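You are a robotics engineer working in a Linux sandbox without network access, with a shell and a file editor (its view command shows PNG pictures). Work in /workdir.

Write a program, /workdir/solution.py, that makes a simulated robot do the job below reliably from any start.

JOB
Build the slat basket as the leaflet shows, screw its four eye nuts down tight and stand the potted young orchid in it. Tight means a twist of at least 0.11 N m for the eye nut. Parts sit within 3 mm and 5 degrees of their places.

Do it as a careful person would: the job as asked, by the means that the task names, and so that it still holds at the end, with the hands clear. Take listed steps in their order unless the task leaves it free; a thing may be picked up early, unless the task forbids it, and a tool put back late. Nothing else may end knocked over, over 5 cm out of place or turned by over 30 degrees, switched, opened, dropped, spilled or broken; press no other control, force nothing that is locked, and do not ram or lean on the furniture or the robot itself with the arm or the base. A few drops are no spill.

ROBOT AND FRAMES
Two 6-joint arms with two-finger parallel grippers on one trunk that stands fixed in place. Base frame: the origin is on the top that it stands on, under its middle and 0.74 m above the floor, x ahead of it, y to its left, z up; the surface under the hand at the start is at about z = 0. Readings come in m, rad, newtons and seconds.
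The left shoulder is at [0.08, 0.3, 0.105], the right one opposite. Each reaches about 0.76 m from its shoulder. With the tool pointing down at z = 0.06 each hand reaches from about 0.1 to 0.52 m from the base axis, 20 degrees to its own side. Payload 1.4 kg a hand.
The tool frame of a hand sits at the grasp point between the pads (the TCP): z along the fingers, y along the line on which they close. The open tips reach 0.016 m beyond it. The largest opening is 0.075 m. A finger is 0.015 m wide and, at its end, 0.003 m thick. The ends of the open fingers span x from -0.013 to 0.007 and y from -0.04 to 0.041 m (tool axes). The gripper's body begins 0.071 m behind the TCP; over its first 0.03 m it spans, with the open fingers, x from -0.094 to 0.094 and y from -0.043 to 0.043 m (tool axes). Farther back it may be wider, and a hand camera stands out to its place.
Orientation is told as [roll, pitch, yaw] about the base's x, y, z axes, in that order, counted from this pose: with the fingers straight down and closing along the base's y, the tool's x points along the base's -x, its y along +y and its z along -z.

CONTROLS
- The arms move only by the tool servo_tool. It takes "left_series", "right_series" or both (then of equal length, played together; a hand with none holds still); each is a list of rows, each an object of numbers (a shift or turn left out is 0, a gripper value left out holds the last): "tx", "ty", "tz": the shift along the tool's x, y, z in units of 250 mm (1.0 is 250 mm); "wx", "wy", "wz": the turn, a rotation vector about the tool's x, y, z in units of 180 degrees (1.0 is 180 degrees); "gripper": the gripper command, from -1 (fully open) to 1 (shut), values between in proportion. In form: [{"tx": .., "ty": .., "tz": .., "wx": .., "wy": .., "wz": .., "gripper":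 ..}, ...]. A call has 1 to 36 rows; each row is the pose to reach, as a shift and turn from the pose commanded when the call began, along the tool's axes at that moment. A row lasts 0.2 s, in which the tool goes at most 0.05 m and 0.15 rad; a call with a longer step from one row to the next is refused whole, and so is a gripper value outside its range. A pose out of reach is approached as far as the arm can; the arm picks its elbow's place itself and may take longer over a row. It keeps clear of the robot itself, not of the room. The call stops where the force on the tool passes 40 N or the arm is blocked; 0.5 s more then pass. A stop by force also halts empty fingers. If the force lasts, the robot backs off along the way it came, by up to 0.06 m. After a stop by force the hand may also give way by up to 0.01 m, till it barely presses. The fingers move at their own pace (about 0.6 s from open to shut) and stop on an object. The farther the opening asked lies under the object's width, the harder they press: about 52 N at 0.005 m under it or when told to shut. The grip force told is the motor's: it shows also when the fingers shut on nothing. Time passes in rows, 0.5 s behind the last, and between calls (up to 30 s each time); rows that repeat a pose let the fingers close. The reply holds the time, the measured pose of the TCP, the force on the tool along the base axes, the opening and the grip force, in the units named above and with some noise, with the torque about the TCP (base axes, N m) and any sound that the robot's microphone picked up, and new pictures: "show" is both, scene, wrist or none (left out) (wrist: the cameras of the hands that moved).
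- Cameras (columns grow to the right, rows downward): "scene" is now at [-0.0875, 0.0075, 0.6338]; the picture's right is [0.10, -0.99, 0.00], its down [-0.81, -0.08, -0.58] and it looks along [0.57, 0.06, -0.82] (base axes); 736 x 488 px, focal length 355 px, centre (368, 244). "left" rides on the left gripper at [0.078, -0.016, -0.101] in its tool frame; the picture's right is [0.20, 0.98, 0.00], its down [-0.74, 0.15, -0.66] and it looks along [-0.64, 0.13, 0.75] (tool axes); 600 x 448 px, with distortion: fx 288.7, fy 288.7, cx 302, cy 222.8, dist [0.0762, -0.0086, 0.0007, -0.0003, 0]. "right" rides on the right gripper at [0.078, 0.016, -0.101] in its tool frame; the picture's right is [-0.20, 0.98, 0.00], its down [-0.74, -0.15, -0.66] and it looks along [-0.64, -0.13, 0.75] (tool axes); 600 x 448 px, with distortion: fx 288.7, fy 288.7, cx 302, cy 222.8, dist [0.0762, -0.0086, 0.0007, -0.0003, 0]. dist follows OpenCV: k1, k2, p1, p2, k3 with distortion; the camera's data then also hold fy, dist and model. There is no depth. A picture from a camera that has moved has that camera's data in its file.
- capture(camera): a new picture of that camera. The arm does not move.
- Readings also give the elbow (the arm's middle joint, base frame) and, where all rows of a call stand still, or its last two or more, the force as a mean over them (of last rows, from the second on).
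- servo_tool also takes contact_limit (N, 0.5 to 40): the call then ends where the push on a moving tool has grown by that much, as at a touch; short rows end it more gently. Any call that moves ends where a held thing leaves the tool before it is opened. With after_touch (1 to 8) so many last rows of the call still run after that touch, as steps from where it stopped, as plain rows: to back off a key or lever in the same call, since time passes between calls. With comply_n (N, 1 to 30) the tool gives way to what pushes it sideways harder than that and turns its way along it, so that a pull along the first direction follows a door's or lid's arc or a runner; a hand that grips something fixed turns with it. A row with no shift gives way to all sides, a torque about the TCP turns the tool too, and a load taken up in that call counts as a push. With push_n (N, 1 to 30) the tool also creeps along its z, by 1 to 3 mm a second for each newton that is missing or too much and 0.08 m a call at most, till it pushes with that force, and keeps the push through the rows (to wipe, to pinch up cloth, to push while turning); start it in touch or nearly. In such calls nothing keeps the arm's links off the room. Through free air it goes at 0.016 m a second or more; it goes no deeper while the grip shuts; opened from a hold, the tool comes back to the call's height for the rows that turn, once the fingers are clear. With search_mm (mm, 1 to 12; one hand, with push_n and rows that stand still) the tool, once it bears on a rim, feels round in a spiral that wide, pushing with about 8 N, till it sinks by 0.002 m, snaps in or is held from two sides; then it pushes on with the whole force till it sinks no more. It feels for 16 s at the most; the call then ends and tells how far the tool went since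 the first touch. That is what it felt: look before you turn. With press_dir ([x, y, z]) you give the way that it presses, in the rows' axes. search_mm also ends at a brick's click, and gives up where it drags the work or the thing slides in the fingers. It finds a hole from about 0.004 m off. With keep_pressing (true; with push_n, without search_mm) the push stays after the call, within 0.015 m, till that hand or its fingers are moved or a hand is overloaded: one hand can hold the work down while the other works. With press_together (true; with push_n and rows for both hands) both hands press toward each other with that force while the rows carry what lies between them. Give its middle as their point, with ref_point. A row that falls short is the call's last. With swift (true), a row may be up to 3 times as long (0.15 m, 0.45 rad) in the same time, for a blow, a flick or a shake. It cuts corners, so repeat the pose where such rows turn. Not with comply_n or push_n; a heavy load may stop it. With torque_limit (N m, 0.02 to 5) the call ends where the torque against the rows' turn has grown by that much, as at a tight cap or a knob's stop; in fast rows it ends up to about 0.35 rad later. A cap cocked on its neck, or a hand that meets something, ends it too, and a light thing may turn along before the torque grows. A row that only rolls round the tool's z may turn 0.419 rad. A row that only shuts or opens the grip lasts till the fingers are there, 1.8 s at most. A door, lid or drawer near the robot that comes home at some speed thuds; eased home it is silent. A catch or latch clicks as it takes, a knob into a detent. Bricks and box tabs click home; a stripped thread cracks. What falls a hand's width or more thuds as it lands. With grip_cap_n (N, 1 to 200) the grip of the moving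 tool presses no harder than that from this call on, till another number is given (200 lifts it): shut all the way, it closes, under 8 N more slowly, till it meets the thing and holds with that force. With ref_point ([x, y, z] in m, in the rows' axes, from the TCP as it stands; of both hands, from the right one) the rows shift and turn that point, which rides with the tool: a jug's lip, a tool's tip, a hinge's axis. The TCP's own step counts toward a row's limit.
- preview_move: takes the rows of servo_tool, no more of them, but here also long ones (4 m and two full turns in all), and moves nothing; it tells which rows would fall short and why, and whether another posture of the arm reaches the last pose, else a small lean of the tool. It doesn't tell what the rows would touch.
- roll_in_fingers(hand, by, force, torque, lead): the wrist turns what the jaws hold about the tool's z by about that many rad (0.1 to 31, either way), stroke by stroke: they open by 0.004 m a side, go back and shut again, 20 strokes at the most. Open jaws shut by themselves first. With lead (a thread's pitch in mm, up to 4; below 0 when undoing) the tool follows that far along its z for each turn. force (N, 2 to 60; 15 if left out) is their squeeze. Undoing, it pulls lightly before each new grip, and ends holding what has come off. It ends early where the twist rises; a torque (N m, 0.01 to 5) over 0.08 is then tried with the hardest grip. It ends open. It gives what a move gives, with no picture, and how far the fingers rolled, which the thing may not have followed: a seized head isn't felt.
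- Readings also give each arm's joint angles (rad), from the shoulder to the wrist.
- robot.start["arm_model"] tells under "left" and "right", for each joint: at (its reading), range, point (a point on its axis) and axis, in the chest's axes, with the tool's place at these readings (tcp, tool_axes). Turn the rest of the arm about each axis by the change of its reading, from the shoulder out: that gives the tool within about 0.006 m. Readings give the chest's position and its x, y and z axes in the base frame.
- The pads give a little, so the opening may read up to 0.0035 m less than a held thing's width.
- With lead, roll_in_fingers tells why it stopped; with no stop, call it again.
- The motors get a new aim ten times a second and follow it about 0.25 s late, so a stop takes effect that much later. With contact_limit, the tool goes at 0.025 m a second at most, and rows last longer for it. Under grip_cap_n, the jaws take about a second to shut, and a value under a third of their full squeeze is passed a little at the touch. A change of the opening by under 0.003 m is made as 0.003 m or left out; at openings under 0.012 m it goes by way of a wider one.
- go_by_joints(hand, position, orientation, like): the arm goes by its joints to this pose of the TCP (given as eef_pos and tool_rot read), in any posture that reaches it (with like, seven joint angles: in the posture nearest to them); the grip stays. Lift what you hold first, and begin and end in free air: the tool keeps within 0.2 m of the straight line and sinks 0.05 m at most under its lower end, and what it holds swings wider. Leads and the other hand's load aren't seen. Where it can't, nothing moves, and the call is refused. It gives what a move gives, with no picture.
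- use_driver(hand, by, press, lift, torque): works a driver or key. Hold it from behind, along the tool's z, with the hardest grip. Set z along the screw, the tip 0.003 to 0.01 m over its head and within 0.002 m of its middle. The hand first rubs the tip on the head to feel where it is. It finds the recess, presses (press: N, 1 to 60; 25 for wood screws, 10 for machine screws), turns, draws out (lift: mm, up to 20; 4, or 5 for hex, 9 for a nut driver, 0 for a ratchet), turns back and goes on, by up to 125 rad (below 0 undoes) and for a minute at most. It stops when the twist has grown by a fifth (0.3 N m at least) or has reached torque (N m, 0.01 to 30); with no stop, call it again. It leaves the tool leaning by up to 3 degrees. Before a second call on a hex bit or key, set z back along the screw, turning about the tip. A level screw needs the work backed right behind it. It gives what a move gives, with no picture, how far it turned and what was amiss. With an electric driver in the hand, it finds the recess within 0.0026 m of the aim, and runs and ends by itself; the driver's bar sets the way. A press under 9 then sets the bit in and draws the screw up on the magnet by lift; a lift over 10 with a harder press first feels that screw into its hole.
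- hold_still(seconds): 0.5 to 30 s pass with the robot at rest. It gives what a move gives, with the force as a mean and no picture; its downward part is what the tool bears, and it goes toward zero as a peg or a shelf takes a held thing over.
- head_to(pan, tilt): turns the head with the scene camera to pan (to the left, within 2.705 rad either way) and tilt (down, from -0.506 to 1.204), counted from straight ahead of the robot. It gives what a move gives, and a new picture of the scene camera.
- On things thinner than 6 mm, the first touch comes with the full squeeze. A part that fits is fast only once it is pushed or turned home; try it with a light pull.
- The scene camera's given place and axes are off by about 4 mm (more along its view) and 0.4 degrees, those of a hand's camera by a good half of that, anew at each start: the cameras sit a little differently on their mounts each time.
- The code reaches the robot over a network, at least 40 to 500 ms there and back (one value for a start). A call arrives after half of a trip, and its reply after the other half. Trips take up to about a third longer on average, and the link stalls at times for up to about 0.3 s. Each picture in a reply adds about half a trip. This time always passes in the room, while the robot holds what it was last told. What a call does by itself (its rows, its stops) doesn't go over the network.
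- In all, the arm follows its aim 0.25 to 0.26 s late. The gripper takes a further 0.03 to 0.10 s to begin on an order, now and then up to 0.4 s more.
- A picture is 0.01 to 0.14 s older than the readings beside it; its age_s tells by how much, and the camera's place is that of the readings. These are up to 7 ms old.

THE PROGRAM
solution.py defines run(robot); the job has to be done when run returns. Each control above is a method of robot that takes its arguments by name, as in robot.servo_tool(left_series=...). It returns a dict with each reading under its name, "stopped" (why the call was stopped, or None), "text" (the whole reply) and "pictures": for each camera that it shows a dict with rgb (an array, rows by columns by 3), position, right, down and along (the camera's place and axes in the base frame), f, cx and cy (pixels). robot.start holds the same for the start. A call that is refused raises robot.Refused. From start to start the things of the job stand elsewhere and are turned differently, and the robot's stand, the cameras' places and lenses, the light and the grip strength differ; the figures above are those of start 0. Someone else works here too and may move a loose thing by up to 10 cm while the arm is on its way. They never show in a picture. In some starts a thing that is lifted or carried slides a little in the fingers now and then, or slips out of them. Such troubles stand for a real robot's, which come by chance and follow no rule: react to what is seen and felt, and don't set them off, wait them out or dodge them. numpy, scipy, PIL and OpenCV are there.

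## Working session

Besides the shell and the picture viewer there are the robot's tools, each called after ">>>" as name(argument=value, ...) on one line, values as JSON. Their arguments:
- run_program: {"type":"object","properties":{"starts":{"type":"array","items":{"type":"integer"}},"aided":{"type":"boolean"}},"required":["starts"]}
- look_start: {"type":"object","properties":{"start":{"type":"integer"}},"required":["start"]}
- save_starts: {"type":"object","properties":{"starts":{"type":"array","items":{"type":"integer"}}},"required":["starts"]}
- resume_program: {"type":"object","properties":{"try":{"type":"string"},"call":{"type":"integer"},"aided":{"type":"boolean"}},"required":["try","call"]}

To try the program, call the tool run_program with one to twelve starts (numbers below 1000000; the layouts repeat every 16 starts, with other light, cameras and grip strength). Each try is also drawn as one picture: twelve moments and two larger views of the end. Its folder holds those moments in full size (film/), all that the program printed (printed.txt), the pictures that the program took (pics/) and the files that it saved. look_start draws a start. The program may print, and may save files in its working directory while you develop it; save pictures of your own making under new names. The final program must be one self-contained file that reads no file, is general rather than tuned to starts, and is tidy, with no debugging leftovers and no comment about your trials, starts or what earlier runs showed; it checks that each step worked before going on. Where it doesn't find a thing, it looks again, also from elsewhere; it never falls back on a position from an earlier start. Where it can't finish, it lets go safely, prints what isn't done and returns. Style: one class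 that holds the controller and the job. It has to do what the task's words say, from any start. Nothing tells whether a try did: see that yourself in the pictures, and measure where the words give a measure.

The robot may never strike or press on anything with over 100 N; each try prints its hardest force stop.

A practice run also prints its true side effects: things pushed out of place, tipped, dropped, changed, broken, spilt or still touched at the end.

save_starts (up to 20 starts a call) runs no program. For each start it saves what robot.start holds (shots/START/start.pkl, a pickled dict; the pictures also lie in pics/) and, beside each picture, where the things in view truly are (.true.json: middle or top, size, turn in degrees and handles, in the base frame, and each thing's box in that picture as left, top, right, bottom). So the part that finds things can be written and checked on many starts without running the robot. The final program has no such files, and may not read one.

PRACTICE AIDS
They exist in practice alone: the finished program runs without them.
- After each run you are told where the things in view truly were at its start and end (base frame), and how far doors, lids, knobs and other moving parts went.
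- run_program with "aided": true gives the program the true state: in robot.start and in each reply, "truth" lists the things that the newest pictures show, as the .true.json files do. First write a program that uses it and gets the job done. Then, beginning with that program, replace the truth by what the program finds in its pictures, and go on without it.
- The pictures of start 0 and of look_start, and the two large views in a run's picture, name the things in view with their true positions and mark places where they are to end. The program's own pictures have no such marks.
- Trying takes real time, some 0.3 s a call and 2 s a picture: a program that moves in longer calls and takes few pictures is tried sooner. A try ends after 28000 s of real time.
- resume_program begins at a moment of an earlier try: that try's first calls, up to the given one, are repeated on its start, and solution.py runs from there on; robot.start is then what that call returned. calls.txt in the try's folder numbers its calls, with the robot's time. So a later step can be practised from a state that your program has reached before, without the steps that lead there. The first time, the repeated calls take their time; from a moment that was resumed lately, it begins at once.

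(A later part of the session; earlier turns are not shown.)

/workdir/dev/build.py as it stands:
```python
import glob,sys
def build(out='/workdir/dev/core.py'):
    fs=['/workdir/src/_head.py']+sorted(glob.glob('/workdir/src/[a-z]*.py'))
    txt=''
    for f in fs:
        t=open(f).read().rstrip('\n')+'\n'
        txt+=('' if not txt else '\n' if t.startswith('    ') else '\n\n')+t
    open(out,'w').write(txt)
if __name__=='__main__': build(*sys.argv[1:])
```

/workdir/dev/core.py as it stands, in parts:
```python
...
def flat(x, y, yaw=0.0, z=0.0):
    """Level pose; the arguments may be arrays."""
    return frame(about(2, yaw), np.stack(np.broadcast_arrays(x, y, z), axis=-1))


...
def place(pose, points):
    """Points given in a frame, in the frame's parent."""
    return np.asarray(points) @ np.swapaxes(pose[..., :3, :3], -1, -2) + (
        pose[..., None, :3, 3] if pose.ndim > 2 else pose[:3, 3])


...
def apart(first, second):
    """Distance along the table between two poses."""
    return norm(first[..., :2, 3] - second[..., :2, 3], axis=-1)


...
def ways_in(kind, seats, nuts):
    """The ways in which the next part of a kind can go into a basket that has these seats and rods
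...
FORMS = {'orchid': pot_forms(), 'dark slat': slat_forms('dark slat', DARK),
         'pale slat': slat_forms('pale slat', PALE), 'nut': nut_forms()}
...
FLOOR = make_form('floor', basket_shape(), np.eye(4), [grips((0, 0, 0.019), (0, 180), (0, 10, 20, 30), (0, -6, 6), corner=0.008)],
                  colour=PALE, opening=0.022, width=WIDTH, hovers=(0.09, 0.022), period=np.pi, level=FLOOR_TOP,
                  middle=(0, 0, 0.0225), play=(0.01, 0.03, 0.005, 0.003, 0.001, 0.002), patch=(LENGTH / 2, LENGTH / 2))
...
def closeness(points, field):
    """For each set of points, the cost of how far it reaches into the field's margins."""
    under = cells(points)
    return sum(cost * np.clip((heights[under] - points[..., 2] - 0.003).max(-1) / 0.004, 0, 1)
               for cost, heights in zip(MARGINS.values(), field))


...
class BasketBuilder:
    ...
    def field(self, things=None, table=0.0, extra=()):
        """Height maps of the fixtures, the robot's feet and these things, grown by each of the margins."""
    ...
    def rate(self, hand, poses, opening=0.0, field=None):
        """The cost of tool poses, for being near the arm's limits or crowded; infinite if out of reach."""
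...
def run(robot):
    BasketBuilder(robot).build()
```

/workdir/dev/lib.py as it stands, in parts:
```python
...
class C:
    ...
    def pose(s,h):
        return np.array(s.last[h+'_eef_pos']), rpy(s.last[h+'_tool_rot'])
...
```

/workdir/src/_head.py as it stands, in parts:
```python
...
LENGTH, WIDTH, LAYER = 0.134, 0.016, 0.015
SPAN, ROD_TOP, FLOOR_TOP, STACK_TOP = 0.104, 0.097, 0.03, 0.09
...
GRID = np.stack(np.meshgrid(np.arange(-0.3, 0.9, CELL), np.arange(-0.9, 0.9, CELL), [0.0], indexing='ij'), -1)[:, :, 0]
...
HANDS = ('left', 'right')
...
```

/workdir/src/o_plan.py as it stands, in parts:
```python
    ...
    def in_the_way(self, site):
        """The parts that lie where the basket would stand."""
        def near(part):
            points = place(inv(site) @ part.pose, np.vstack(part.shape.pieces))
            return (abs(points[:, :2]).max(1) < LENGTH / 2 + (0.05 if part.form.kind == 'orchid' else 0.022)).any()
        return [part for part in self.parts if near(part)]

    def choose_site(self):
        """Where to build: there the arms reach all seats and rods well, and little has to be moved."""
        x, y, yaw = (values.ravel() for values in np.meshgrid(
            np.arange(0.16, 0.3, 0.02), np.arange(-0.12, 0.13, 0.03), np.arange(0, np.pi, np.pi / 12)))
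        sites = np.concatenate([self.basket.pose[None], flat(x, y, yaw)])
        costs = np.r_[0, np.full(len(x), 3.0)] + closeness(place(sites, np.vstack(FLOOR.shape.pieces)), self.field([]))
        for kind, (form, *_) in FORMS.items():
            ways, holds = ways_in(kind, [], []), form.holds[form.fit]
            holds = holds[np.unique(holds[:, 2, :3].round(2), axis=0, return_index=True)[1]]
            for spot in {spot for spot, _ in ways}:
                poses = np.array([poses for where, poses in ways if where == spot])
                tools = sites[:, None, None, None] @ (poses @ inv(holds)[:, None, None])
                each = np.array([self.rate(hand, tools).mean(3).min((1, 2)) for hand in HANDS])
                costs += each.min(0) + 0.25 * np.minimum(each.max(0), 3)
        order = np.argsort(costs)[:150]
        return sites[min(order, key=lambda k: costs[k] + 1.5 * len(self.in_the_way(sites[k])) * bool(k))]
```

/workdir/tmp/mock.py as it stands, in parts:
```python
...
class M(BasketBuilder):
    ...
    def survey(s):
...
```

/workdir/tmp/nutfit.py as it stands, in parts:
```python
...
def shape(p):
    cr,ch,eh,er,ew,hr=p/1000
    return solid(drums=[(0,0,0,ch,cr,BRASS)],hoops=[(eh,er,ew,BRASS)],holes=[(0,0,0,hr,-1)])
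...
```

```bash
cd /workdir && cat src/p_job.py; cat tmp/mock.py; cat dev/exp.py | head -90; cat dev/dbg.py
```

```text
    # ------------------------------------------------------------ picking up and putting down

    def take(self, hand, thing, grip):
        """Grip a thing and lift it a little. False if it doesn't lie as it was thought to."""
        form = thing.form
        hold, side, yaw = form.grips[grip], 0.008, 0.1
        self.travel(hand, raised(thing.pose @ hold, form.hovers[0]), form.opening, look=True)
        for hover in form.hovers[1:] + form.hovers[-1:] * 3:
            view = self.look(hand)
            fit = self.sight(view, thing, side, yaw)
            if not fit or self.turned_over(view, thing, fit.pose):
                return False
            thing.pose, side, yaw = fit.pose, 0.002, 0.03
            miss = offset(self.tool(hand), raised(thing.pose @ hold, hover))
            if norm(miss[3:]) < 0.01 and norm(miss[:3]) < 0.15:
                break
            self.move(hand, raised(thing.pose @ hold, hover), look=True)
        self.grasp(hand, thing, grip)
        return True

    def grasp(self, hand, thing, grip):
        """From just above a thing, grip it and lift it a little."""
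        arm, form = self.arms[hand], thing.form
        goal = thing.pose @ form.grips[grip]
        self.move(hand, raised(goal, 0.013))
        self.settle(hand, raised(goal, 0.013), 0.0012, 2)
        gap = self.lower(hand, goal, 0.003, 0.05, 3) if form.touch else self.lower(hand, goal, 0, 0.12, 8)
        if gap > 0.004:
            raise Setback(f'the fingers met something at the {form.kind}')
        self.set_opening(hand, 0, grip_cap_n=form.squeeze)
        self.forget(thing)
        arm.load, thing.grip, thing.held = thing, grip, gripped(form, inv(self.tool(hand)) @ thing.pose)
        self.check_load(hand)
        self.move(hand, raised(goal, min(form.hovers[0], 0.035)), look=True)
        self.sight_load(self.look(hand))

    def turned_over(self, view, thing, pose):
        """Whether a slat's holes show that it lies the other way up than was thought; it is then noted so."""
        return False

    def pick_up(self, choices):
        """Take up the easiest of the things that a function lists, and tell with which hand."""
        for _ in range(6):
            if not choices():
                raise Setback('a part is not to be found')
            hand, thing, grip = self.choose_grip(choices())
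            if not self.arms[hand].calibrated:
                self.calibrate(hand)
            elif self.take(hand, thing, grip):
                return hand
            else:
                count = len(self.parts)
                self.forget(thing)
                self.find_parts(self.look(hand))
                if thing is self.basket or len(self.parts) < count:
                    raise Setback(f'the {thing.form.kind} is not where it was seen')
        raise Setback('a part could not be picked up')

    def lay(self, hand, pose):
        """Set the load down on the table in this pose and let it go."""
        load = self.arms[hand].load
        self.travel(hand, raised(pose @ inv(load.held), 0.03), look=True)
        self.sight_load(self.look(hand))
        goal = pose @ inv(load.held)
        self.move(hand, raised(goal, 0.007))
        if self.lower(hand, goal, 0.005, 0.04, 3) > 0.005:
            raise Setback(f'something lies under the {load.form.kind}')
        self.let_go(hand, load.form.opening)

    def let_go(self, hand, opening):
        self.check_load(hand)
        self.set_opening(hand, opening)
        self.arms[hand].load = None

    def put_down(self, hand):
        """Put the load where it is out of the way and easy to go on with."""
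        part = self.arms[hand].load
        form, foot, release = self.choose_spot(hand)
        self.lay(hand, release)
        part.form, part.pose = form, foot @ form.rest
        if part is not self.basket:
            self.parts.append(part)

    # ------------------------------------------------------------ the steps of the job

    def set_up_floor(self):
        """Clear a site that both arms reach and stand the basket's floor on it."""
        basket = self.basket
        if self.site is None:
            self.site = self.choose_site()
        turned = abs(wrap(yaw_of(self.site) - yaw_of(basket.pose), np.pi))
        if apart(self.site, basket.pose) < 0.012 and turned < 0.15:
            self.site, self.sited = basket.pose, True
        elif self.in_the_way(self.site):
            self.put_down(self.pick_up(lambda: self.in_the_way(self.site)))
        else:
            hand = self.pick_up(lambda: [basket])
            way = self.choose_way(hand)
            if way:
                self.lay(hand, self.site @ way[1])
                basket.pose = self.site @ way[1]
            else:
                self.put_down(hand)
            for arm in self.arms.values():
                arm.calibrated = False
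            self.calibrate(hand)

    def add(self, kind):
        """Bring a part into the basket, or a step nearer to that."""
        hand = self.pick_up(lambda: [part for part in self.parts if part.form.kind == kind])
        way = self.choose_way(hand)
        if not way:
            return self.put_down(hand)
        {'nut': self.mount_nut, 'orchid': self.stand_orchid}.get(kind, self.thread_slat)(hand, *way)
        self.unused[kind] -= 1
        self.basket.shape = basket_shape(self.basket.seats, self.basket.nuts)

    def compare(self, hand, doubt=0.002):
        """Find the load and the basket in the hand's view. Tells the basket's pose as seen, and the load's in its frame."""
        view = self.look(hand)
        self.sight_load(view)
        fit = self.sight(view, self.basket, doubt, 10 * doubt)
        if not fit:
            raise Setback('the basket is not where it was seen')
        self.site = self.basket.pose = grounded(fit.pose)
        return fit.pose, inv(fit.pose) @ view.tool @ self.arms[hand].load.held

    def bring_over(self, hand, pose):
        """Carry the load to a pose in the basket's frame, and tell the basket's pose as seen from there."""
        load = self.arms[hand].load
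        self.travel(hand, self.basket.pose @ raised(pose, 0.004) @ inv(load.held), look=True)
        for doubt in (0.006, 0.002, 0.002):
            basket, found = self.compare(hand, doubt)
            miss = offset(found, pose)
            if norm(miss[3:5]) < 0.002 and norm(miss[:3]) < 0.03:
                break
            self.move(hand, basket @ pose @ inv(load.held), look=True)
        return basket

    def onto_rods(self, hand, pose, holes, entered, pace, limit):
        """Lower the load, which has holes in its underside, onto the rods' tips until they have entered
        to under a height. Its pose (in the basket's frame) has these holes on the table. Tells the basket's pose."""
        load = self.arms[hand].load
        basket = self.bring_over(hand, raised(pose, ROD_TOP + 0.007))

        def over(height):
            return basket @ raised(pose, height) @ inv(load.held)

        for _ in range(8):
            self.settle(hand, over(ROD_TOP + 0.003), 0.0005, 2)
            self.glide(hand, over(ROD_TOP - 0.011), pace, contact_limit=limit, look=True)
            basket, found = self.compare(hand)
            misses = place(found, holes) - place(pose, holes)
            if misses[:, 2].max() < entered and norm(misses[:, :2], axis=1).max() < 0.0025:
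                return basket
            self.glide(hand, raised(self.tool(hand), ROD_TOP + 0.003 - misses[:, 2].min()), 0.2)
        raise Setback(f'the {load.form.kind} does not go onto the rods')

    def thread_slat(self, hand, seat, pose):
        """Slide the held slat down two rods into its seat."""
        load, holes = self.arms[hand].load, np.array([(-SPAN, 0, -LAYER), (SPAN, 0, -LAYER)]) / 2
        basket = self.onto_rods(hand, raised(pose, LAYER / 2 - pose[2, 3]), holes, ROD_TOP - 0.004, 0.1, 5)
        gap = self.lower(hand, basket @ pose @ inv(load.held), 0, 0.2, 10)
        if gap > 0.004:
            raise Setback('the slat sticks on the rods')
        self.set_opening(hand, 0.03)
        self.arms[hand].load = None
        self.basket.seats.append(seat)

    def mount_nut(self, hand, rod, pose):
        """Set the held nut on a rod's tip and screw it down."""
        self.onto_rods(hand, raised(pose, -pose[2, 3]), np.zeros((1, 3)), ROD_TOP - 0.001, 0.05, 4)
        self.screw(hand)
        self.basket.nuts.append(rod)

    def screw(self, hand):
        """Turn the held nut down by half turns until it is tight. The hand bears on it while it turns,
        or the basket would turn along."""
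        arm, load = self.arms[hand], self.arms[hand].load
        nut = self.tool(hand) @ load.held
        axis, angle, turned, wringing, firm = raised(grounded(nut), nut[2, 3]), 0.0, 0.0, False, 0

        def sweep(begin, end, step, lift=0.0):
            angles = np.linspace(begin, end, 2 + int(abs(end - begin) / step))[1:]
            tools = axis @ flat(0, 0, -angles, lift - (turned + angles) * THREAD / (2 * np.pi)) @ inv(load.held)
            return list(forward(arm, self.motor_angles(hand, inverse(arm, tools)[0]))[0])

        for _ in range(40):
            push = 24 if wringing else 20 if turned > np.pi else 10
            end = angle + 0.12 if wringing else np.pi
            rows = sweep(angle, end, 0.04 if wringing else 0.2 if turned > 8 * np.pi else 0.32)
            rows = [arm.aim] * 2 + rows + rows[-1:] * (3 if wringing else 0)
            seated = not self.servo(hand, rows, push_n=push, **({} if wringing else {'torque_limit': 0.15}))
            self.check_load(hand)
            twist = self.reply[hand + '_wrist_torque'][2]
            angle = end + wrap(yaw_of(axis) - yaw_of(self.tool(hand) @ load.held) - end) if seated else end
            firm += wringing and twist > 0.75 * TIGHT
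            done = wringing and twist > TIGHT or firm > 2
            wringing = seated or twist > TIGHT / 2
            if done or angle > np.pi + (0.3 if wringing else -0.3):
                sunk = 0 if seated else push / STIFFNESS
                arm.aim = raised(arm.aim, -sunk)
                back = [] if done else sweep(angle, angle - np.pi, 0.42)
                self.servo(hand, [raised(arm.aim, sunk)] * 2 + back, 0.038, after=1, swift=True)
                arm.aim, arm.rests = self.read_pose(hand), 1
                if done:
                    arm.load = None
                    return
                angle, turned = angle - np.pi, turned + np.pi
                self.servo(hand, sweep(angle, angle, 1) * 3, 0)
                self.check_load(hand)
            if turned > 22 * np.pi:
                break
        raise Setback('the nut does not come tight')

    def stand_orchid(self, hand, _, pose):
        """Lower the held pot onto the middle of the basket's floor."""
        pot = self.arms[hand].load
        basket = self.bring_over(hand, raised(pose, 0.1))
        for tries_left in (2, 1, 0):
            self.move(hand, basket @ raised(pose, 0.012) @ inv(pot.held), look=True)
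            basket, _ = self.compare(hand)
            goal = basket @ pose @ inv(pot.held)
            self.settle(hand, raised(goal, 0.005), 0.0006, 3)
            if self.lower(hand, goal, 0.005, 0.04, 3) > 0.004:
                raise Setback('something lies under the orchid')
            self.let_go(hand, 0.068)
            self.move(hand, raised(goal, 0.03), look=True)
            view, pot.pose = self.look(hand), basket @ pose
            fits = self.sight(view, pot, 0.002, 0.001), self.sight(view, self.basket, 0.002, 0.02)
            if not all(fits) or apart(fits[0].pose, fits[1].pose) < 0.0018 or not tries_left:
                return
            pot.pose = fits[0].pose
            self.grasp(hand, pot, pot.grip)

    # ------------------------------------------------------------ the whole job

    def next_step(self):
        """What has to be done next, as a method with its arguments; None when all is done."""
        if not self.sited:
            return self.set_up_floor,
        if len(self.basket.seats) < 8:
            return self.add, layer_kind(len(self.basket.seats) // 2)
        return next(((self.add, kind) for kind in ('nut', 'orchid') if self.unused[kind]), None)

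    def empty_hands(self):
        for hand, arm in self.arms.items():
            if arm.load:
                self.put_down(hand)
            elif self.opening(hand) < FLOOR.opening:
                self.set_opening(hand, FLOOR.opening)

    def build(self):
        self.fixtures = np.zeros(GRID.shape[:2], np.float32)
        upset, setbacks = True, 0
        for _ in range(100):
            try:
                if upset:
                    self.empty_hands()
                    self.survey()
                upset, step = False, self.next_step()
                if not step:
                    break
                step[0](*step[1:])
            except (Setback, self.robot.Refused) as trouble:
                print(f'Setback: {trouble}.')
                upset, setbacks = True, setbacks + 1
                if setbacks > 15:
                    break
        for hand in HANDS:
            self.park(hand)


def run(robot):
    BasketBuilder(robot).build()
import sys; sys.path.insert(0,'/workdir/tmp')
from det import *
import core
class R:
    class Refused(Exception): pass
class M(BasketBuilder):
    t=0; calls=0; pics=0; verbose=False
    def __init__(s,n):
        d=glob.glob('/workdir/runs/02[567]_start%d'%n)[0]; r=Fake(d,n); r.Refused=R.Refused
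        s.cmd={}; s.w={h:0.075 for h in HANDS}; s.pic=r.log[2][3]['pictures']['scene']; s.logs=[]; s.worst=0
        super().__init__(r); s.cmd={h:s.arms[h].aim for h in HANDS}; s.n=n
    def read_pose(s,h): return s.cmd[h] if h in s.cmd else super().read_pose(h)
    def opening(s,h): return s.arms[h].load.form.width if s.arms[h].load else s.w[h]
    def call(s,control,**kw):
        s.calls+=1; s.pics+=kw.get('show')=='wrist'
        if control=='head_to': return {'pictures':{'scene':s.pic}}
        for h in HANDS:
            if h+'_series' in kw:
                last=np.eye(4); rows=kw[h+'_series']; assert len(rows)<=36
                for r in rows:
                    T=frame(turn(np.pi*np.array([r['wx'],r['wy'],r['wz']])),0.25*np.array([r['tx'],r['ty'],r['tz']])); e=offset(last,T); last=T
                    k=3 if kw.get('swift') else 1
                    assert norm(e[3:])<=0.05*k and norm(e[:3])<=(0.419 if 'push_n' in kw else 0.15*k),(e,kw.keys())
                    m=inverse(s.arms[h],s.cmd[h]@T)[1]
                    if m<0.0: s.logs.append('LIMIT%.2f'%m)
                    if 'gripper' in r: s.w[h]=(1-r['gripper'])*0.0375
                s.cmd[h]=s.cmd[h]@T; s.t+=0.2*len(rows)+0.8
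        tight='push_n' in kw and 'torque_limit' not in kw
        s.strokes=getattr(s,'strokes',0)+('torque_limit' in kw)
        s.reply={'stopped':'x' if 'torque_limit' in kw and s.strokes%13==0 else None,'text':'','left_wrist_torque':[0,0,0.3*tight],'right_wrist_torque':[0,0,0.3*tight]}; return s.reply
    def look(s,h): return SimpleNamespace(hand=h,tool=s.tool(h))
    def sight(s,v,thing,*a): return SimpleNamespace(pose=thing.pose)
    def sight_load(s,v): return True
    def learn_errors(s,v,f): s.arms[v.hand].sightings.append(0)
    def search(s,h): s.logs.append('search')
    def survey(s):
        f='/workdir/tmp/surv%d.pkl'%s.n
        if s.basket.pose is not None: raise RuntimeError('second survey '+' '.join(s.logs))
        if os.path.exists(f):
            for h in HANDS: s.park(h)
            s.basket.pose,P,s.fixtures=pickle.load(open(f,'rb')); s.parts=[SimpleNamespace(form=FORMS[k][i],shape=FORMS[k][i].shape,pose=p) for k,i,p in P]
        else:
            super().survey(); pickle.dump((s.basket.pose,[(p.form.kind,[f is p.form for f in FORMS[p.form.kind]].index(True),p.pose) for p in s.parts],s.fixtures),open(f,'wb'))
        for k in COUNTS:
            if s.missing(k): s.logs.append('missing '+k)
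    def arrive(s,h,rows,**kw):
        if 'after' in kw and s.basket.pose is not None:
            a=inverse(s.arms[h],np.array(rows))[0]; c=s.crowding(h,a,s.opening(h),s.field(),s.arms[h].load)
            if c[2:].max(initial=0)>6: s.logs.append('CROWD%.0f@%d/%d'%(c[2:].max(),c[2:].argmax()+2,len(c)))
        super().arrive(h,rows,**kw)
    def choose_grip(s,things):
        h,t,g=super().choose_grip(things); c=s.grip_costs(t.form,t.pose[None],s.field(s.things(but=t)))[HANDS.index(h),0,g]
        if s.arms[h].calibrated: s.logs.append('%s:%s%s%.1f'%(h[0].upper(),t.form.kind[0],'~' if t.form.becomes else '',c)+('' if t.form.fit[g] else '*'))
        return h,t,g
    def put_down(s,h):
        p=s.arms[h].load; super().put_down(h); s.logs.append('v(%.2f,%.2f)'%tuple(p.pose[:2,3]))
    def choose_site(s):
        t0=time.time(); S=super().choose_site(); s.logs.append('site(%.2f,%.2f,%.0f;%.1fs)'%(*S[:2,3],np.degrees(yaw_of(S)),time.time()-t0)); return S
    def onto_rods(s,h,pose,holes,entered,pace,limit): return super().onto_rods(h,pose,holes,0.09,pace,limit)
if __name__=='__main__':
  for n in map(int,sys.argv[1:]):
    t0=time.time(); s=M(n)
    try: s.build()
    except RuntimeError as e: print('FAIL')
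    print(n,'cpu %.0f sim %.0f calls %d pics %d'%(time.time()-t0,s.t,s.calls,s.pics),' '.join(s.logs))
from dbg import *
import time, sys
def watchdog(sec):
    import threading, os, signal
    def boom(*a): raise TimeoutError('watchdog')
    try: signal.signal(signal.SIGALRM,boom); signal.alarm(int(sec))
    except Exception as e: print('no alarm',e)
    def kill():
        time.sleep(sec+20); print('watchdog kill'); sys.stdout.flush(); os._exit(3)
    threading.Thread(target=kill,daemon=True).start()
def down(x,y,z,yaw=0,tilt=0): return frame(about(2,yaw)@about(1,-tilt)@DOWN,(x,y,z))
class X(BasketBuilder):
    n=0
    def call(self,control,**kw):
        r=super().call(control,**kw); self.n+=1
        if r.get('truth'): self.truth=r['truth']
        with open('log.pkl','ab') as f: pickle.dump((self.n,control,{k:v for k,v in kw.items() if 'series' not in k},r),f)
        return r
    def say(s,h,tag=''):
        L=s.reply; std=('time_s','left_','right_','chest','head pan')
        ex=[l for l in L['text'].split('\n') if not l.startswith(std) and 'joints allow' not in l]
        e=offset(s.arms[h].aim,s.read_pose(h))
        print(s.n,tag,'tool',(s.tool(h)[:3,3]*1000).round(1),'err',np.degrees(e[:3]).round(1),(e[3:]*1000).round(1),'F',L[h+'_force'],'T',L[h+'_wrist_torque'],'w',L[h+'_grip_width'],L[h+'_gripper_force'],'t',L['time_s'],ex or '')
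    def tr(s,name): return [(t['centre'],t['yaw'],t['tilt'],{k:v for k,v in t.items() if k not in('name','centre','yaw','tilt','size','foot_top_z')}) for t in s.truth if name in t['name']]
    def dump(s,name): pickle.dump({k:v for k,v in s.__dict__.items() if k not in('robot','reply')},open(name,'wb'))
    @classmethod
    def resume(cls,robot,name):
        s=cls.__new__(cls); s.__dict__.update(pickle.load(open(name,'rb'))); s.robot=robot; s.reply=robot.start; return s
def readlog(f):
    out=[]
    with open(f,'rb') as g:
        for _ in range(100000):
            try: out.append(pickle.load(g))
            except EOFError: break
    return out
def quickcal(s,h):
    arm=s.arms[h]; t=[t for t in s.robot.start['truth'] if 'floor' in t['name']][0]
    if s.basket.pose is None: s.basket_stands_at(flat(*t['centre'][:2],np.radians(t['yaw'])),0.002,0.02)
    B=s.basket.pose; bs=basket_shape(); az=np.arctan2(*(B[:2,3]-arm.base[:2])[::-1])
    for yaw,tilt,back,z in[(0,0.2,-0.03,0.16),(1.2,0.0,-0.02,0.14),(0,0.6,0.02,0.15),(-1.2,0.0,-0.02,0.14),(0,0,-0.02,0.14)]:
        g=down(B[0,3]-back*np.cos(az+yaw),B[1,3]-back*np.sin(az+yaw),z,az+yaw,tilt)
        if inverse(arm,g)[1]<0.03: continue
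        s.move(h,g,pace=1,look=True,opening=0.075,free=True)
        v=s.look(h); fit=locate(v,bs,s.basket.pose,s.seen_doubt(v,B)+spread(0,0.02,0.004,0))
        if fit: s.calibrate(v,fit)
def best(arm,poses): return max(poses,key=lambda g:inverse(arm,g)[1]-0.1*abs(inverse(arm,g)[0][5]))
def pr(tag,e): print('   ',tag,np.degrees(e[:3]).round(2),(e[3:]*1000).round(2))
def pickslat(s,h,t):
    arm=s.arms[h]; sh=slat_shape(DARK if 'dark' in t['name'] else PALE); S=flat(*t['centre'][:2],np.radians(t['yaw']),0.0075)
    rel=frame(DOWN,(0.002,0,0.0115))
    S=max([S,S@flat(0,0,np.pi)],key=lambda S:-abs(inverse(arm,S@rel)[0][5]))
    s.move(h,raised(S@rel,0.105),pace=1,opening=0.04,free=True)
    for z in(0.04,):
        s.move(h,raised(S@rel,z),pace=0.7,look=True,free=True); v=s.look(h)
        fit=locate(v,sh,S,s.seen_doubt(v,S)+spread(0.002,0.03,0.004,0.001)); print(show(fit)); pr('slat',offset(S,fit.pose)); S=fit.pose
    s.move(h,S@rel,pace=0.3,wait=1); s.say(h,'down')
    s.servo(h,[arm.aim]*4,opening=0); s.say(h,'shut')
    held=inv(s.tool(h))@S
    s.move(h,raised(S@rel,0.105),pace=0.6,look=True,free=True); s.say(h,'up'); v=s.look(h)
    fit=locate(v,sh,v.tool@held,toolcov(v,[0.006,0.03,0.015,0.003,0.0015,0.002]),rough=False); print(show(fit)); held=inv(v.tool)@fit.pose; pr('held',offset(inv(rel),held))
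    cv2.imwrite('held%d.png'%s.n,draw(v,[(sh,fit.pose)]))
    return sh,held
def placeslat(s,h,sh,held,layer,side,err=(0,0,0)):
    arm=s.arms[h]; B=s.basket.pose; bs=basket_shape(s.basket.seats)
    seat=max([seat_pose(layer,side),seat_pose(layer,side)@flat(0,0,np.pi)],key=lambda S:-abs(inverse(arm,B@S@inv(held))[0][5]))
    over=lambda z: flat(*err)@frame(seat[:3,:3],(*seat[:2,3],z+0.0075))
    s.move(h,B@over(0.108)@inv(held),pace=1,free=True)
    for k in range(2):
        s.move(h,B@over(0.101)@inv(held),pace=0.3,look=True,wait=1); s.say(h,'over'); v=s.look(h)
        f=locate(v,sh,v.tool@held,spread(0.01,0.01,0.001,0.001),rough=False); pr('held '+show(f),offset(v.tool@held,f.pose)); held=inv(v.tool)@f.pose
        g=locate(v,bs,B,s.seen_doubt(v,B)+spread(0,0.005,0.001,0),others=[(sh,f.pose)],rough=False); pr('basket '+show(g),offset(B,g.pose)); B=g.pose
        print('    holes off',(place(inv(B)@f.pose,[[-0.052,0,-0.0075],[0.052,0,-0.0075]])-place(seat,[[-0.052,0,0],[0.052,0,0]])*[1,1,0]).round(4).ravel()*1000)
    cv2.imwrite('over%d.png'%s.n,draw(v,[(sh,f.pose),(bs,B)]))
    ok=s.move(h,B@over(0.088)@inv(held),pace=0.05,contact_limit=8); s.say(h,'on')
    ok=s.move(h,B@over(seat[2,3]-0.0075+0.002)@inv(held),pace=0.2,contact_limit=10,look=True); s.say(h,'down')
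    s.servo(h,[arm.aim]*3,opening=0.03); s.say(h,'open')
    s.move(h,B@over(0.115)@inv(held),pace=0.6,look=True); s.say(h,'up'); print(s.tr('floor'),[t for t in s.tr(' slat') if t[0][2]>0.02])
    s.basket.seats.append((layer,side))
def quiet(): sys.stdout=open('out.txt','w',buffering=1)
def lying(x,y,yaw): return flat(x,y,yaw,0.006)@frame(about(0,np.radians(103)))@frame(EYE,(0,0,-0.0183))
NUT=nut_shape()
def seenut(s,h,t):
    arm=s.arms[h]; N=lying(*t['centre'][:2],np.radians(t['yaw']))
    def grasp(N,k): 
        c=place(N,[0,0,EYE_HEIGHT]); return down(*c,yaw_of(N)+k*np.pi/2)
    k=max((1,-1),key=lambda k:-abs(inverse(arm,grasp(N,k))[0][5]))
    s.move(h,raised(grasp(N,k),0.125),pace=1,opening=0.05,free=True)
    s.move(h,raised(grasp(N,k),0.04),pace=0.7,look=True,free=True); v=s.look(h)
    fit=locate(v,NUT,N,s.seen_doubt(v,N)+spread(0.01,0.05,0.004,0.001)); pr('nut '+show(fit),offset(N,fit.pose))
    return fit.pose,grasp(fit.pose,k)
import os; os.environ.setdefault('OMP_NUM_THREADS','1'); os.environ.setdefault('OPENBLAS_NUM_THREADS','1')
from core import *
import json, pickle
np.set_printoptions(suppress=True,linewidth=170,precision=4)
def load(f):
    d=json.load(open(f[:-4]+'.json')); d['rgb']=cv2.imread(f)[:,:,::-1].copy(); return d
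def draw(view,items,scale=2,box=None,text=None):
    im=cv2.resize(np.clip(view.rgb[:,:,::-1],0,255).astype(np.uint8),None,fx=scale,fy=scale,interpolation=cv2.INTER_CUBIC)
    cs,_=cv2.findContours(cv2.resize(view.open,None,fx=scale,fy=scale,interpolation=cv2.INTER_NEAREST),cv2.RETR_LIST,cv2.CHAIN_APPROX_SIMPLE); cv2.drawContours(im,cs,-1,(255,128,0),1)
    for k,(shape,pose) in enumerate(items):
        P=place(pose,outline(shape,place(inv(pose),view.pose[:3,3]))[0])
        if len(P)==0: continue
        P=P[in_sight(view,P)] 
        for u in project(view,P): cv2.circle(im,tuple(np.round((u+0.5)*scale-0.5).astype(int)),1,[(255,0,255),(255,255,0),(0,0,255)][k%3],-1)
    if box is not None:
        x,y,w,h=[int(v*scale) for v in box]; im=cv2.copyMakeBorder(im,h,h,w,w,0)[y+h:y+2*h,x+w:x+2*w].copy()
    if text: cv2.putText(im,text,(4,14),0,0.45,(0,255,255),1)
    return im
def grid(ims,cols,out='/workdir/tmp/o.png'):
    H=max(i.shape[0] for i in ims); W=max(i.shape[1] for i in ims); M=np.zeros(((len(ims)+cols-1)//cols*H,cols*W,3),np.uint8)
    for k,i in enumerate(ims): M[k//cols*H:k//cols*H+i.shape[0],k%cols*W:k%cols*W+i.shape[1]]=i
    cv2.imwrite(out,M)
def show(fit): return 'none' if fit is None else 'n%d e%.2f c%.2f s%.1f'%(fit.count,fit.edges,fit.colour,fit.surprise)
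```

```bash
cd /workdir && python3 dev/build.py && cat tmp/det.py | head -40; cat > tmp/site.py <<'E'
from mock import *
s=M(17); s.fixtures=np.zeros(GRID.shape[:2],np.float32); F=s.field([])
form=FORMS['nut'][0]; h=form.holds[form.fit][:1]
xs=np.arange(0.10,0.42,0.02); ys=np.arange(-0.2,0.21,0.02)
for use in (None,F):
  print('field' if use else 'none'); print('     '+' '.join('%4.0f'%(100*y) for y in ys))
  for x in xs:
    row=[]
    for y in ys:
        P=np.array([flat(x,y,yaw-np.linspace(0,np.pi+0.4,5),[ROD_TOP+0.008]+4*[ROD_TOP]) for yaw in np.arange(0,2*np.pi,np.pi/12)])
        row.append(s.rate('left',P@inv(h),0.017,use).mean(1).min())
    print('%4.2f '%x+' '.join('%4.1f'%min(r,99) if np.isfinite(r) else '   .' for r in row))
E
cd tmp && cp site.py site_map.py && rm site.py && time python3 site_map.py
```

```text
import sys; sys.path.insert(0,'/workdir/dev')
from exp import *
import glob
class Fake:
    def __init__(s,d,n):
        s.start=pickle.load(open('/workdir/shots/%d/start.pkl'%n,'rb')); s.log=readlog(d+'/log.pkl')
def truth(n):
    out={}
    for k in range(n%16,56,16):
        for c in('scene','left','right'):
            for t in json.load(open('/workdir/shots/%d/pics/000_%s.true.json'%(k,c)))['things']: out[(t['name'],round(t['centre'][0],2),round(t['centre'][1],2))]=t
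    return list(out.values())
def setup(n):
    d=glob.glob('/workdir/runs/02[567]_start%d'%n)[0]; r=Fake(d,n); s=BasketBuilder(r); s.reply=r.log[2][3]
    p=s.reply['pictures']['scene']; v=make_view(p,picture_pose(p)); s.hide_robot(v)
    T=truth(n); T+=[t for t in s.reply['truth'] if not any(u['name']==t['name'] and norm(np.subtract(u['centre'],t['centre']))<0.005 for u in T)]
    return s,v,T
if __name__=='__main__':
  ims=[]
  for n in map(int,sys.argv[1:]):
    s,v,T=setup(n); t0=time.time(); doubt=spread(0.007,0.007,0.004,0.004); op=v.open.copy()
    s.basket.pose=s.find_basket(v,doubt); t1=time.time(); s.find_parts(v,doubt); t2=time.time()
    s.fixtures=fixtures(v)
    line=[]
    for th in [s.basket]+s.parts:
        key={'floor':'floor','nut':'eye nut'}.get(th.form.kind,th.form.kind); c=place(th.pose,[0,0,0.0183 if 'nut' in key else 0])
        t=min([t for t in T if key in t['name']],key=lambda t:norm(c[:2]-t['centre'][:2])); e=norm(c[:2]-t['centre'][:2])*1000
        dy=np.degrees(wrap(yaw_of(th.pose)-np.radians(t['yaw']),th.form.period)) if th.form.period else 0
        odd=key!='floor' and FORMS[th.form.kind].index(th.form)!=(1 if 'nut' in key else 0) if key not in('floor',) and len(FORMS[th.form.kind])>1 and 0 else (key!='floor' and th.form is not FORMS[th.form.kind][1 if 'nut' in key else 0])
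        line.append('%s%s %.0f/%.0f/%.2f'%('!' if e>15 or abs(dy)>12 or odd else '',key[0] if key!='eye nut' else 'n',e,dy,getattr(th,'merit',0)))
    print(n,'t %.1f %.1f'%(t1-t0,t2-t1),'missing',[s.missing(k) for k in COUNTS],' | '.join(line))
    v.open=op; ims.append(draw(v,s.others(),scale=1))
    ims.append(cv2.resize(cv2.applyColorMap((np.clip(s.fixtures/0.2,0,1)*255).astype(np.uint8)[::-1,::-1],cv2.COLORMAP_JET),(736,488)))
  grid(ims[:8],2)
none
      -20  -18  -16  -14  -12  -10   -8   -6   -4   -2   -0    2    4    6    8   10   12   14   16   18   20
0.10    .    .    .    .    .    .    .  0.8  0.6  0.5  0.4  0.4  0.4  0.4  0.4  0.4  0.5  0.6  0.8    .    .
0.12    .    .    .    .    .    .    .  0.9  0.6  0.5  0.4  0.4  0.4  0.4  0.4  0.4  0.5  0.6  0.7    .    .
0.14    .    .    .    .    .    .    .    .  0.6  0.5  0.4  0.4  0.4  0.4  0.4  0.4  0.5  0.5  0.6  0.8    .
0.16    .    .    .    .    .    .    .    .  0.7  0.5  0.5  0.4  0.4  0.4  0.4  0.4  0.4  0.5  0.5  0.7  0.9
0.18    .    .    .    .    .    .    .    .  0.8  0.6  0.5  0.4  0.4  0.4  0.4  0.4  0.4  0.4  0.5  0.6  0.7
0.20    .    .    .    .    .    .    .    .  1.1  0.6  0.5  0.5  0.4  0.4  0.4  0.4  0.4  0.4  0.5  0.5  0.5
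0.22    .    .    .    .    .    .    .    .    .  0.7  0.6  0.5  0.4  0.4  0.4  0.4  0.4  0.4  0.4  0.4  0.5
0.24    .    .    .    .    .    .    .    .    .  0.9  0.6  0.5  0.5  0.4  0.4  0.4  0.4  0.4  0.4  0.4  0.4
0.26    .    .    .    .    .    .    .    .    .    .  0.8  0.6  0.5  0.5  0.4  0.4  0.4  0.4  0.4  0.4  0.4
0.28    .    .    .    .    .    .    .    .    .    .    .  0.7  0.6  0.5  0.4  0.4  0.4  0.4  0.4  0.4  0.4
0.30    .    .    .    .    .    .    .    .    .    .    .    .  0.7  0.6  0.5  0.5  0.4  0.4  0.4  0.4  0.4
0.32    .    .    .    .    .    .    .    .    .    .    .    .  1.0  0.7  0.6  0.5  0.5  0.4  0.4  0.4  0.4
0.34    .    .    .    .    .    .    .    .    .    .    .    .    .    .  0.7  0.6  0.5  0.5  0.5  0.4  0.4
0.36    .    .    .    .    .    .    .    .    .    .    .    .    .    .    .  0.8  0.6  0.6  0.5  0.5  0.5
0.38    .    .    .    .    .    .    .    .    .    .    .    .    .    .    .    .  0.9  0.7  0.6  0.6  0.5
0.40    .    .    .    .    .    .    .    .    .    .    .    .    .    .    .    .    .    .  1.1  0.8  0.7
field
      -20  -18  -16  -14  -12  -10   -8   -6   -4   -2   -0    2    4    6    8   10   12   14   16   18   20
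0.10    .    .    .    .    .    .    . 15.2 15.2 22.7 22.7 21.9 21.8 21.6 15.5  2.8  1.1  0.6  0.8    .    .
0.12    .    .    .    .    .    .    . 14.9 14.6 15.7 21.6 21.6 21.4 15.6  8.6  0.8  0.5  0.6  0.7    .    .
0.14    .    .    .    .    .    .    .    .  8.0  8.7  9.4  9.6  7.8  1.0  0.8  0.4  0.5  0.5  0.6  0.8    .
0.16    .    .    .    .    .    .    .    .  0.9  0.9  0.7  0.6  0.6  0.4  0.4  0.4  0.4  0.5  0.5  0.7  0.9
0.18    .    .    .    .    .    .    .    .  0.8  0.6  0.5  0.4  0.4  0.4  0.4  0.4  0.4  0.4  0.5  0.6  0.7
0.20    .    .    .    .    .    .    .    .  1.1  0.6  0.5  0.5  0.4  0.4  0.4  0.4  0.4  0.4  0.5  0.5  0.5
0.22    .    .    .    .    .    .    .    .    .  0.7  0.6  0.5  0.4  0.4  0.4  0.4  0.4  0.4  0.4  0.4  0.5
0.24    .    .    .    .    .    .    .    .    .  0.9  0.6  0.5  0.5  0.4  0.4  0.4  0.4  0.4  0.4  0.4  0.4
0.26    .    .    .    .    .    .    .    .    .    .  0.8  0.6  0.5  0.5  0.4  0.4  0.4  0.4  0.4  0.4  0.4
0.28    .    .    .    .    .    .    .    .    .    .    .  0.7  0.6  0.5  0.4  0.4  0.4  0.4  0.4  0.4  0.4
0.30    .    .    .    .    .    .    .    .    .    .    .    .  0.7  0.6  0.5  0.5  0.4  0.4  0.4  0.4  0.4
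0.32    .    .    .    .    .    .    .    .    .    .    .    .  1.0  0.7  0.6  0.5  0.5  0.4  0.4  0.4  0.4
0.34    .    .    .    .    .    .    .    .    .    .    .    .    .    .  0.7  0.6  0.5  0.5  0.5  0.4  0.4
0.36    .    .    .    .    .    .    .    .    .    .    .    .    .    .    .  0.8  0.6  0.6  0.5  0.5  0.5
0.38    .    .    .    .    .    .    .    .    .    .    .    .    .    .    .    .  0.9  0.7  0.6  0.6  0.5
0.40    .    .    .    .    .    .    .    .    .    .    .    .    .    .    .    .    .    .  1.1  0.8  0.7
real	0m3.824s
user	0m3.604s
sys	0m0.192s
```

```bash
cd /workdir && python3 - <<'E'
import re
p='src/o_plan.py'; s=open(p).read()
i=s.index('    def choose_site(self):')
s=s[:i]+'''    def choose_site(self):
        """Where to build: there the arms reach all seats and rods well, and little has to be moved."""
        x, y, yaw = (values.ravel() for values in np.meshgrid(
            np.arange(0.2, 0.29, 0.015), np.arange(-0.12, 0.13, 0.03), np.arange(0, np.pi, np.pi / 12)))
        sites, field = np.concatenate([self.basket.pose[None], flat(x, y, yaw)]), self.field([])
        costs = np.r_[0, np.full(len(x), 3.0)] + closeness(place(sites, np.vstack(FLOOR.shape.pieces)), field)
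        for kind, (form, *_) in reversed(FORMS.items()):
            ways, holds = ways_in(kind, [], []), form.holds[form.fit]
            holds = holds[np.unique(holds[:, 2, :3].round(2), axis=0, return_index=True)[1]]
            for spot in {spot for spot, _ in ways}:
                poses = np.array([poses for where, poses in ways if where == spot][::1 + (len(ways) > 20)])
                tools = sites[:, None, None, None] @ (poses @ inv(holds)[:, None, None])
                each = np.array([self.rate(hand, tools, form.width, field).mean(3).min((1, 2)) for hand in HANDS])
                costs += np.minimum(each.min(0), 20) + 0.25 * np.minimum(each.max(0), 3)
                sites, costs = sites[costs < costs.min() + 10], costs[costs < costs.min() + 10]
        return min(zip(sites, costs), key=lambda site: site[1] + 1.5 * len(self.in_the_way(site[0])))[0]
'''
s=s.replace('''        def near(part):
            points = place(inv(site) @ part.pose, np.vstack(part.shape.pieces))
            return (abs(points[:, :2]).max(1) < LENGTH / 2 + (0.05 if part.form.kind == 'orchid' else 0.022)).any()
        return [part for part in self.parts if near(part)]''','''        def near(part):
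            points = place(inv(site) @ part.pose, np.vstack(part.shape.pieces))
            return (abs(points[:, :2]).max(1) < LENGTH / 2 + (0.05 if part.form.kind == 'orchid' else 0.022)).any()
        return [] if apart(site, self.basket.pose) == 0 else [part for part in self.parts if near(part)]''')
open(p,'w').write(s)
E
python3 dev/build.py && cd tmp && (python3 mock.py 17 18 20 > m1.txt 2>&1 & python3 mock.py 19 21 22 > m2.txt 2>&1; wait); cut -c1-900 m1.txt m2.txt
```

```text
17 cpu 59 sim 840 calls 357 pics 86 site(0.22,0.09,120;41.1s) L:f0.4 L:d0.5 L:d0.5 R:p0.5 R:p1.2 L:d0.9 L:d0.7 R:p1.2 R:p7.8 v(0.40,-0.15) R:p0.7 R:n5.9 L:n~6.8 v(0.32,0.38) L:n0.6 L:n~7.4 v(0.38,0.09) L:n0.8 L:n~13.7* v(0.41,0.07) R:n~6.8 v(0.33,0.28) L:n1.0 L:o0.6
18 cpu 63 sim 910 calls 380 pics 95 site(0.23,-0.06,60;32.6s) L:d0.5 v(0.50,0.17) R:f0.4 R:d0.6 L:d0.9 R:p0.7 R:p0.4 L:d0.7 L:d1.3 R:p0.7 R:p0.5 R:n~6.6 v(0.33,-0.27) R:n0.6 R:n~7.4 v(0.35,-0.28) R:n0.6 R:n~12.4* v(0.41,-0.05) L:n~6.7 v(0.30,0.19) L:n0.7 R:n~12.8* v(0.38,-0.20) R:n~6.4 v(0.33,-0.22) R:n0.9 R:o0.4
20 cpu 53 sim 894 calls 374 pics 92 site(0.22,0.00,90;26.2s) L:p0.4 v(0.24,0.31) L:f0.4 L:d0.4 L:d0.5 L:p0.4 L:p0.5 L:d1.6 L:d0.6 R:p0.5 R:p0.5 R:n~7.4 CROWD35@9/17 v(0.27,0.18) L:n0.9 L:n~7.6 v(0.29,0.47) L:n0.7 L:n~13.4* v(0.24,0.25) L:n~6.4 v(0.31,0.30) L:n1.1 L:n~13.8* v(0.25,0.15) L:n~6.4 v(0.36,-0.13) R:n1.1 R:o0.5
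19 cpu 60 sim 919 calls 385 pics 95 site(0.22,0.00,90;41.2s) L:d0.4 v(0.31,0.18) L:f0.6 L:d0.4 L:d0.5 R:p0.4 R:p0.4 L:d0.9 L:d1.0 R:p1.8 R:p0.8 R:n~7.6 v(0.28,-0.15) R:n0.6 R:n~13.2* v(0.39,-0.10) R:n~6.4 v(0.38,-0.14) R:n0.8 R:n~13.4* v(0.20,-0.14) R:n~6.6 v(0.29,0.25) L:n0.9 R:n~13.9* v(0.12,-0.16) R:n~6.5 v(0.29,0.25) L:n1.0 R:o0.9
21 cpu 59 sim 865 calls 374 pics 92 site(0.23,0.00,75;31.3s) R:f0.7 L:d0.5 L:d0.5 L:p0.4 L:p0.9 L:d0.6 L:d1.9 L:p1.5 R:p7.1* v(0.50,-0.09) R:p0.4 L:n~6.7 v(0.38,0.12) L:n0.7 L:n~7.4 v(0.34,0.34) L:n0.9 R:n~12.5* v(0.30,-0.26) R:n~6.4 v(0.31,-0.24) R:n0.6 R:n~12.2* v(0.38,-0.19) R:n~6.4 v(0.37,-0.25) R:n0.7 R:o0.5
Setback: a part is not to be found.
FAIL
22 cpu 47 sim 234 calls 107 pics 48 search search missing pale slat site(0.23,0.09,105;27.0s) R:d0.4 v(0.45,-0.39) R:f0.5 CROWD35@3/8 R:d0.4 R:d0.7 R:p0.4 R:p0.7 R:d0.5 L:d0.5 R:p1.9
```

```bash
cd /workdir && python3 - <<'E'
p='src/o_plan.py'; s=open(p).read()
s=s.replace('''            ways, holds = ways_in(kind, [], []), form.holds[form.fit]
            holds = holds[np.unique(holds[:, 2, :3].round(2), axis=0, return_index=True)[1]]
''','''            ways, holds = ways_in(kind, [], []), form.holds[form.fit & (form.costs < 0.2)]
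            holds = holds[np.unique(holds[:, :3, 2].round(2), axis=0, return_index=True)[1]]
''')
open(p,'w').write(s)
E
python3 dev/build.py && cd tmp && cat > prof.py <<'E'
from mock import *
import cProfile,pstats
s=M(17); s.fixtures=np.zeros(GRID.shape[:2],np.float32); s.survey()
cProfile.run('s.choose_site()','p.out'); pstats.Stats('p.out').sort_stats('tottime').print_stats(8); print(s.logs)
E
python3 prof.py | cut -c1-150 | tail -18
```

```text
         297065 function calls in 4.388 seconds

   Ordered by: internal time
   List reduced from 161 to 8 due to restriction <8>

   ncalls  tottime  percall  cumtime  percall filename:lineno(function)
     5635    0.807    0.000    0.829    0.000 /workdir/dev/core.py:113(place)
       76    0.718    0.009    0.821    0.011 /workdir/dev/core.py:666(<genexpr>)
       18    0.490    0.027    3.170    0.176 /workdir/dev/core.py:1126(crowding)
       24    0.480    0.020    0.665    0.028 /workdir/dev/core.py:641(cells)
       18    0.328    0.018    0.482    0.027 /workdir/dev/core.py:179(inverse)
       18    0.265    0.015    0.486    0.027 /workdir/dev/core.py:166(forward)
      297    0.209    0.001    0.232    0.001 /workdir/dev/core.py:71(about)
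    11820    0.192    0.000    0.192    0.000 {method 'reduce' of 'numpy.ufunc' objects}


['site(0.22,0.09,120;4.4s)']
```

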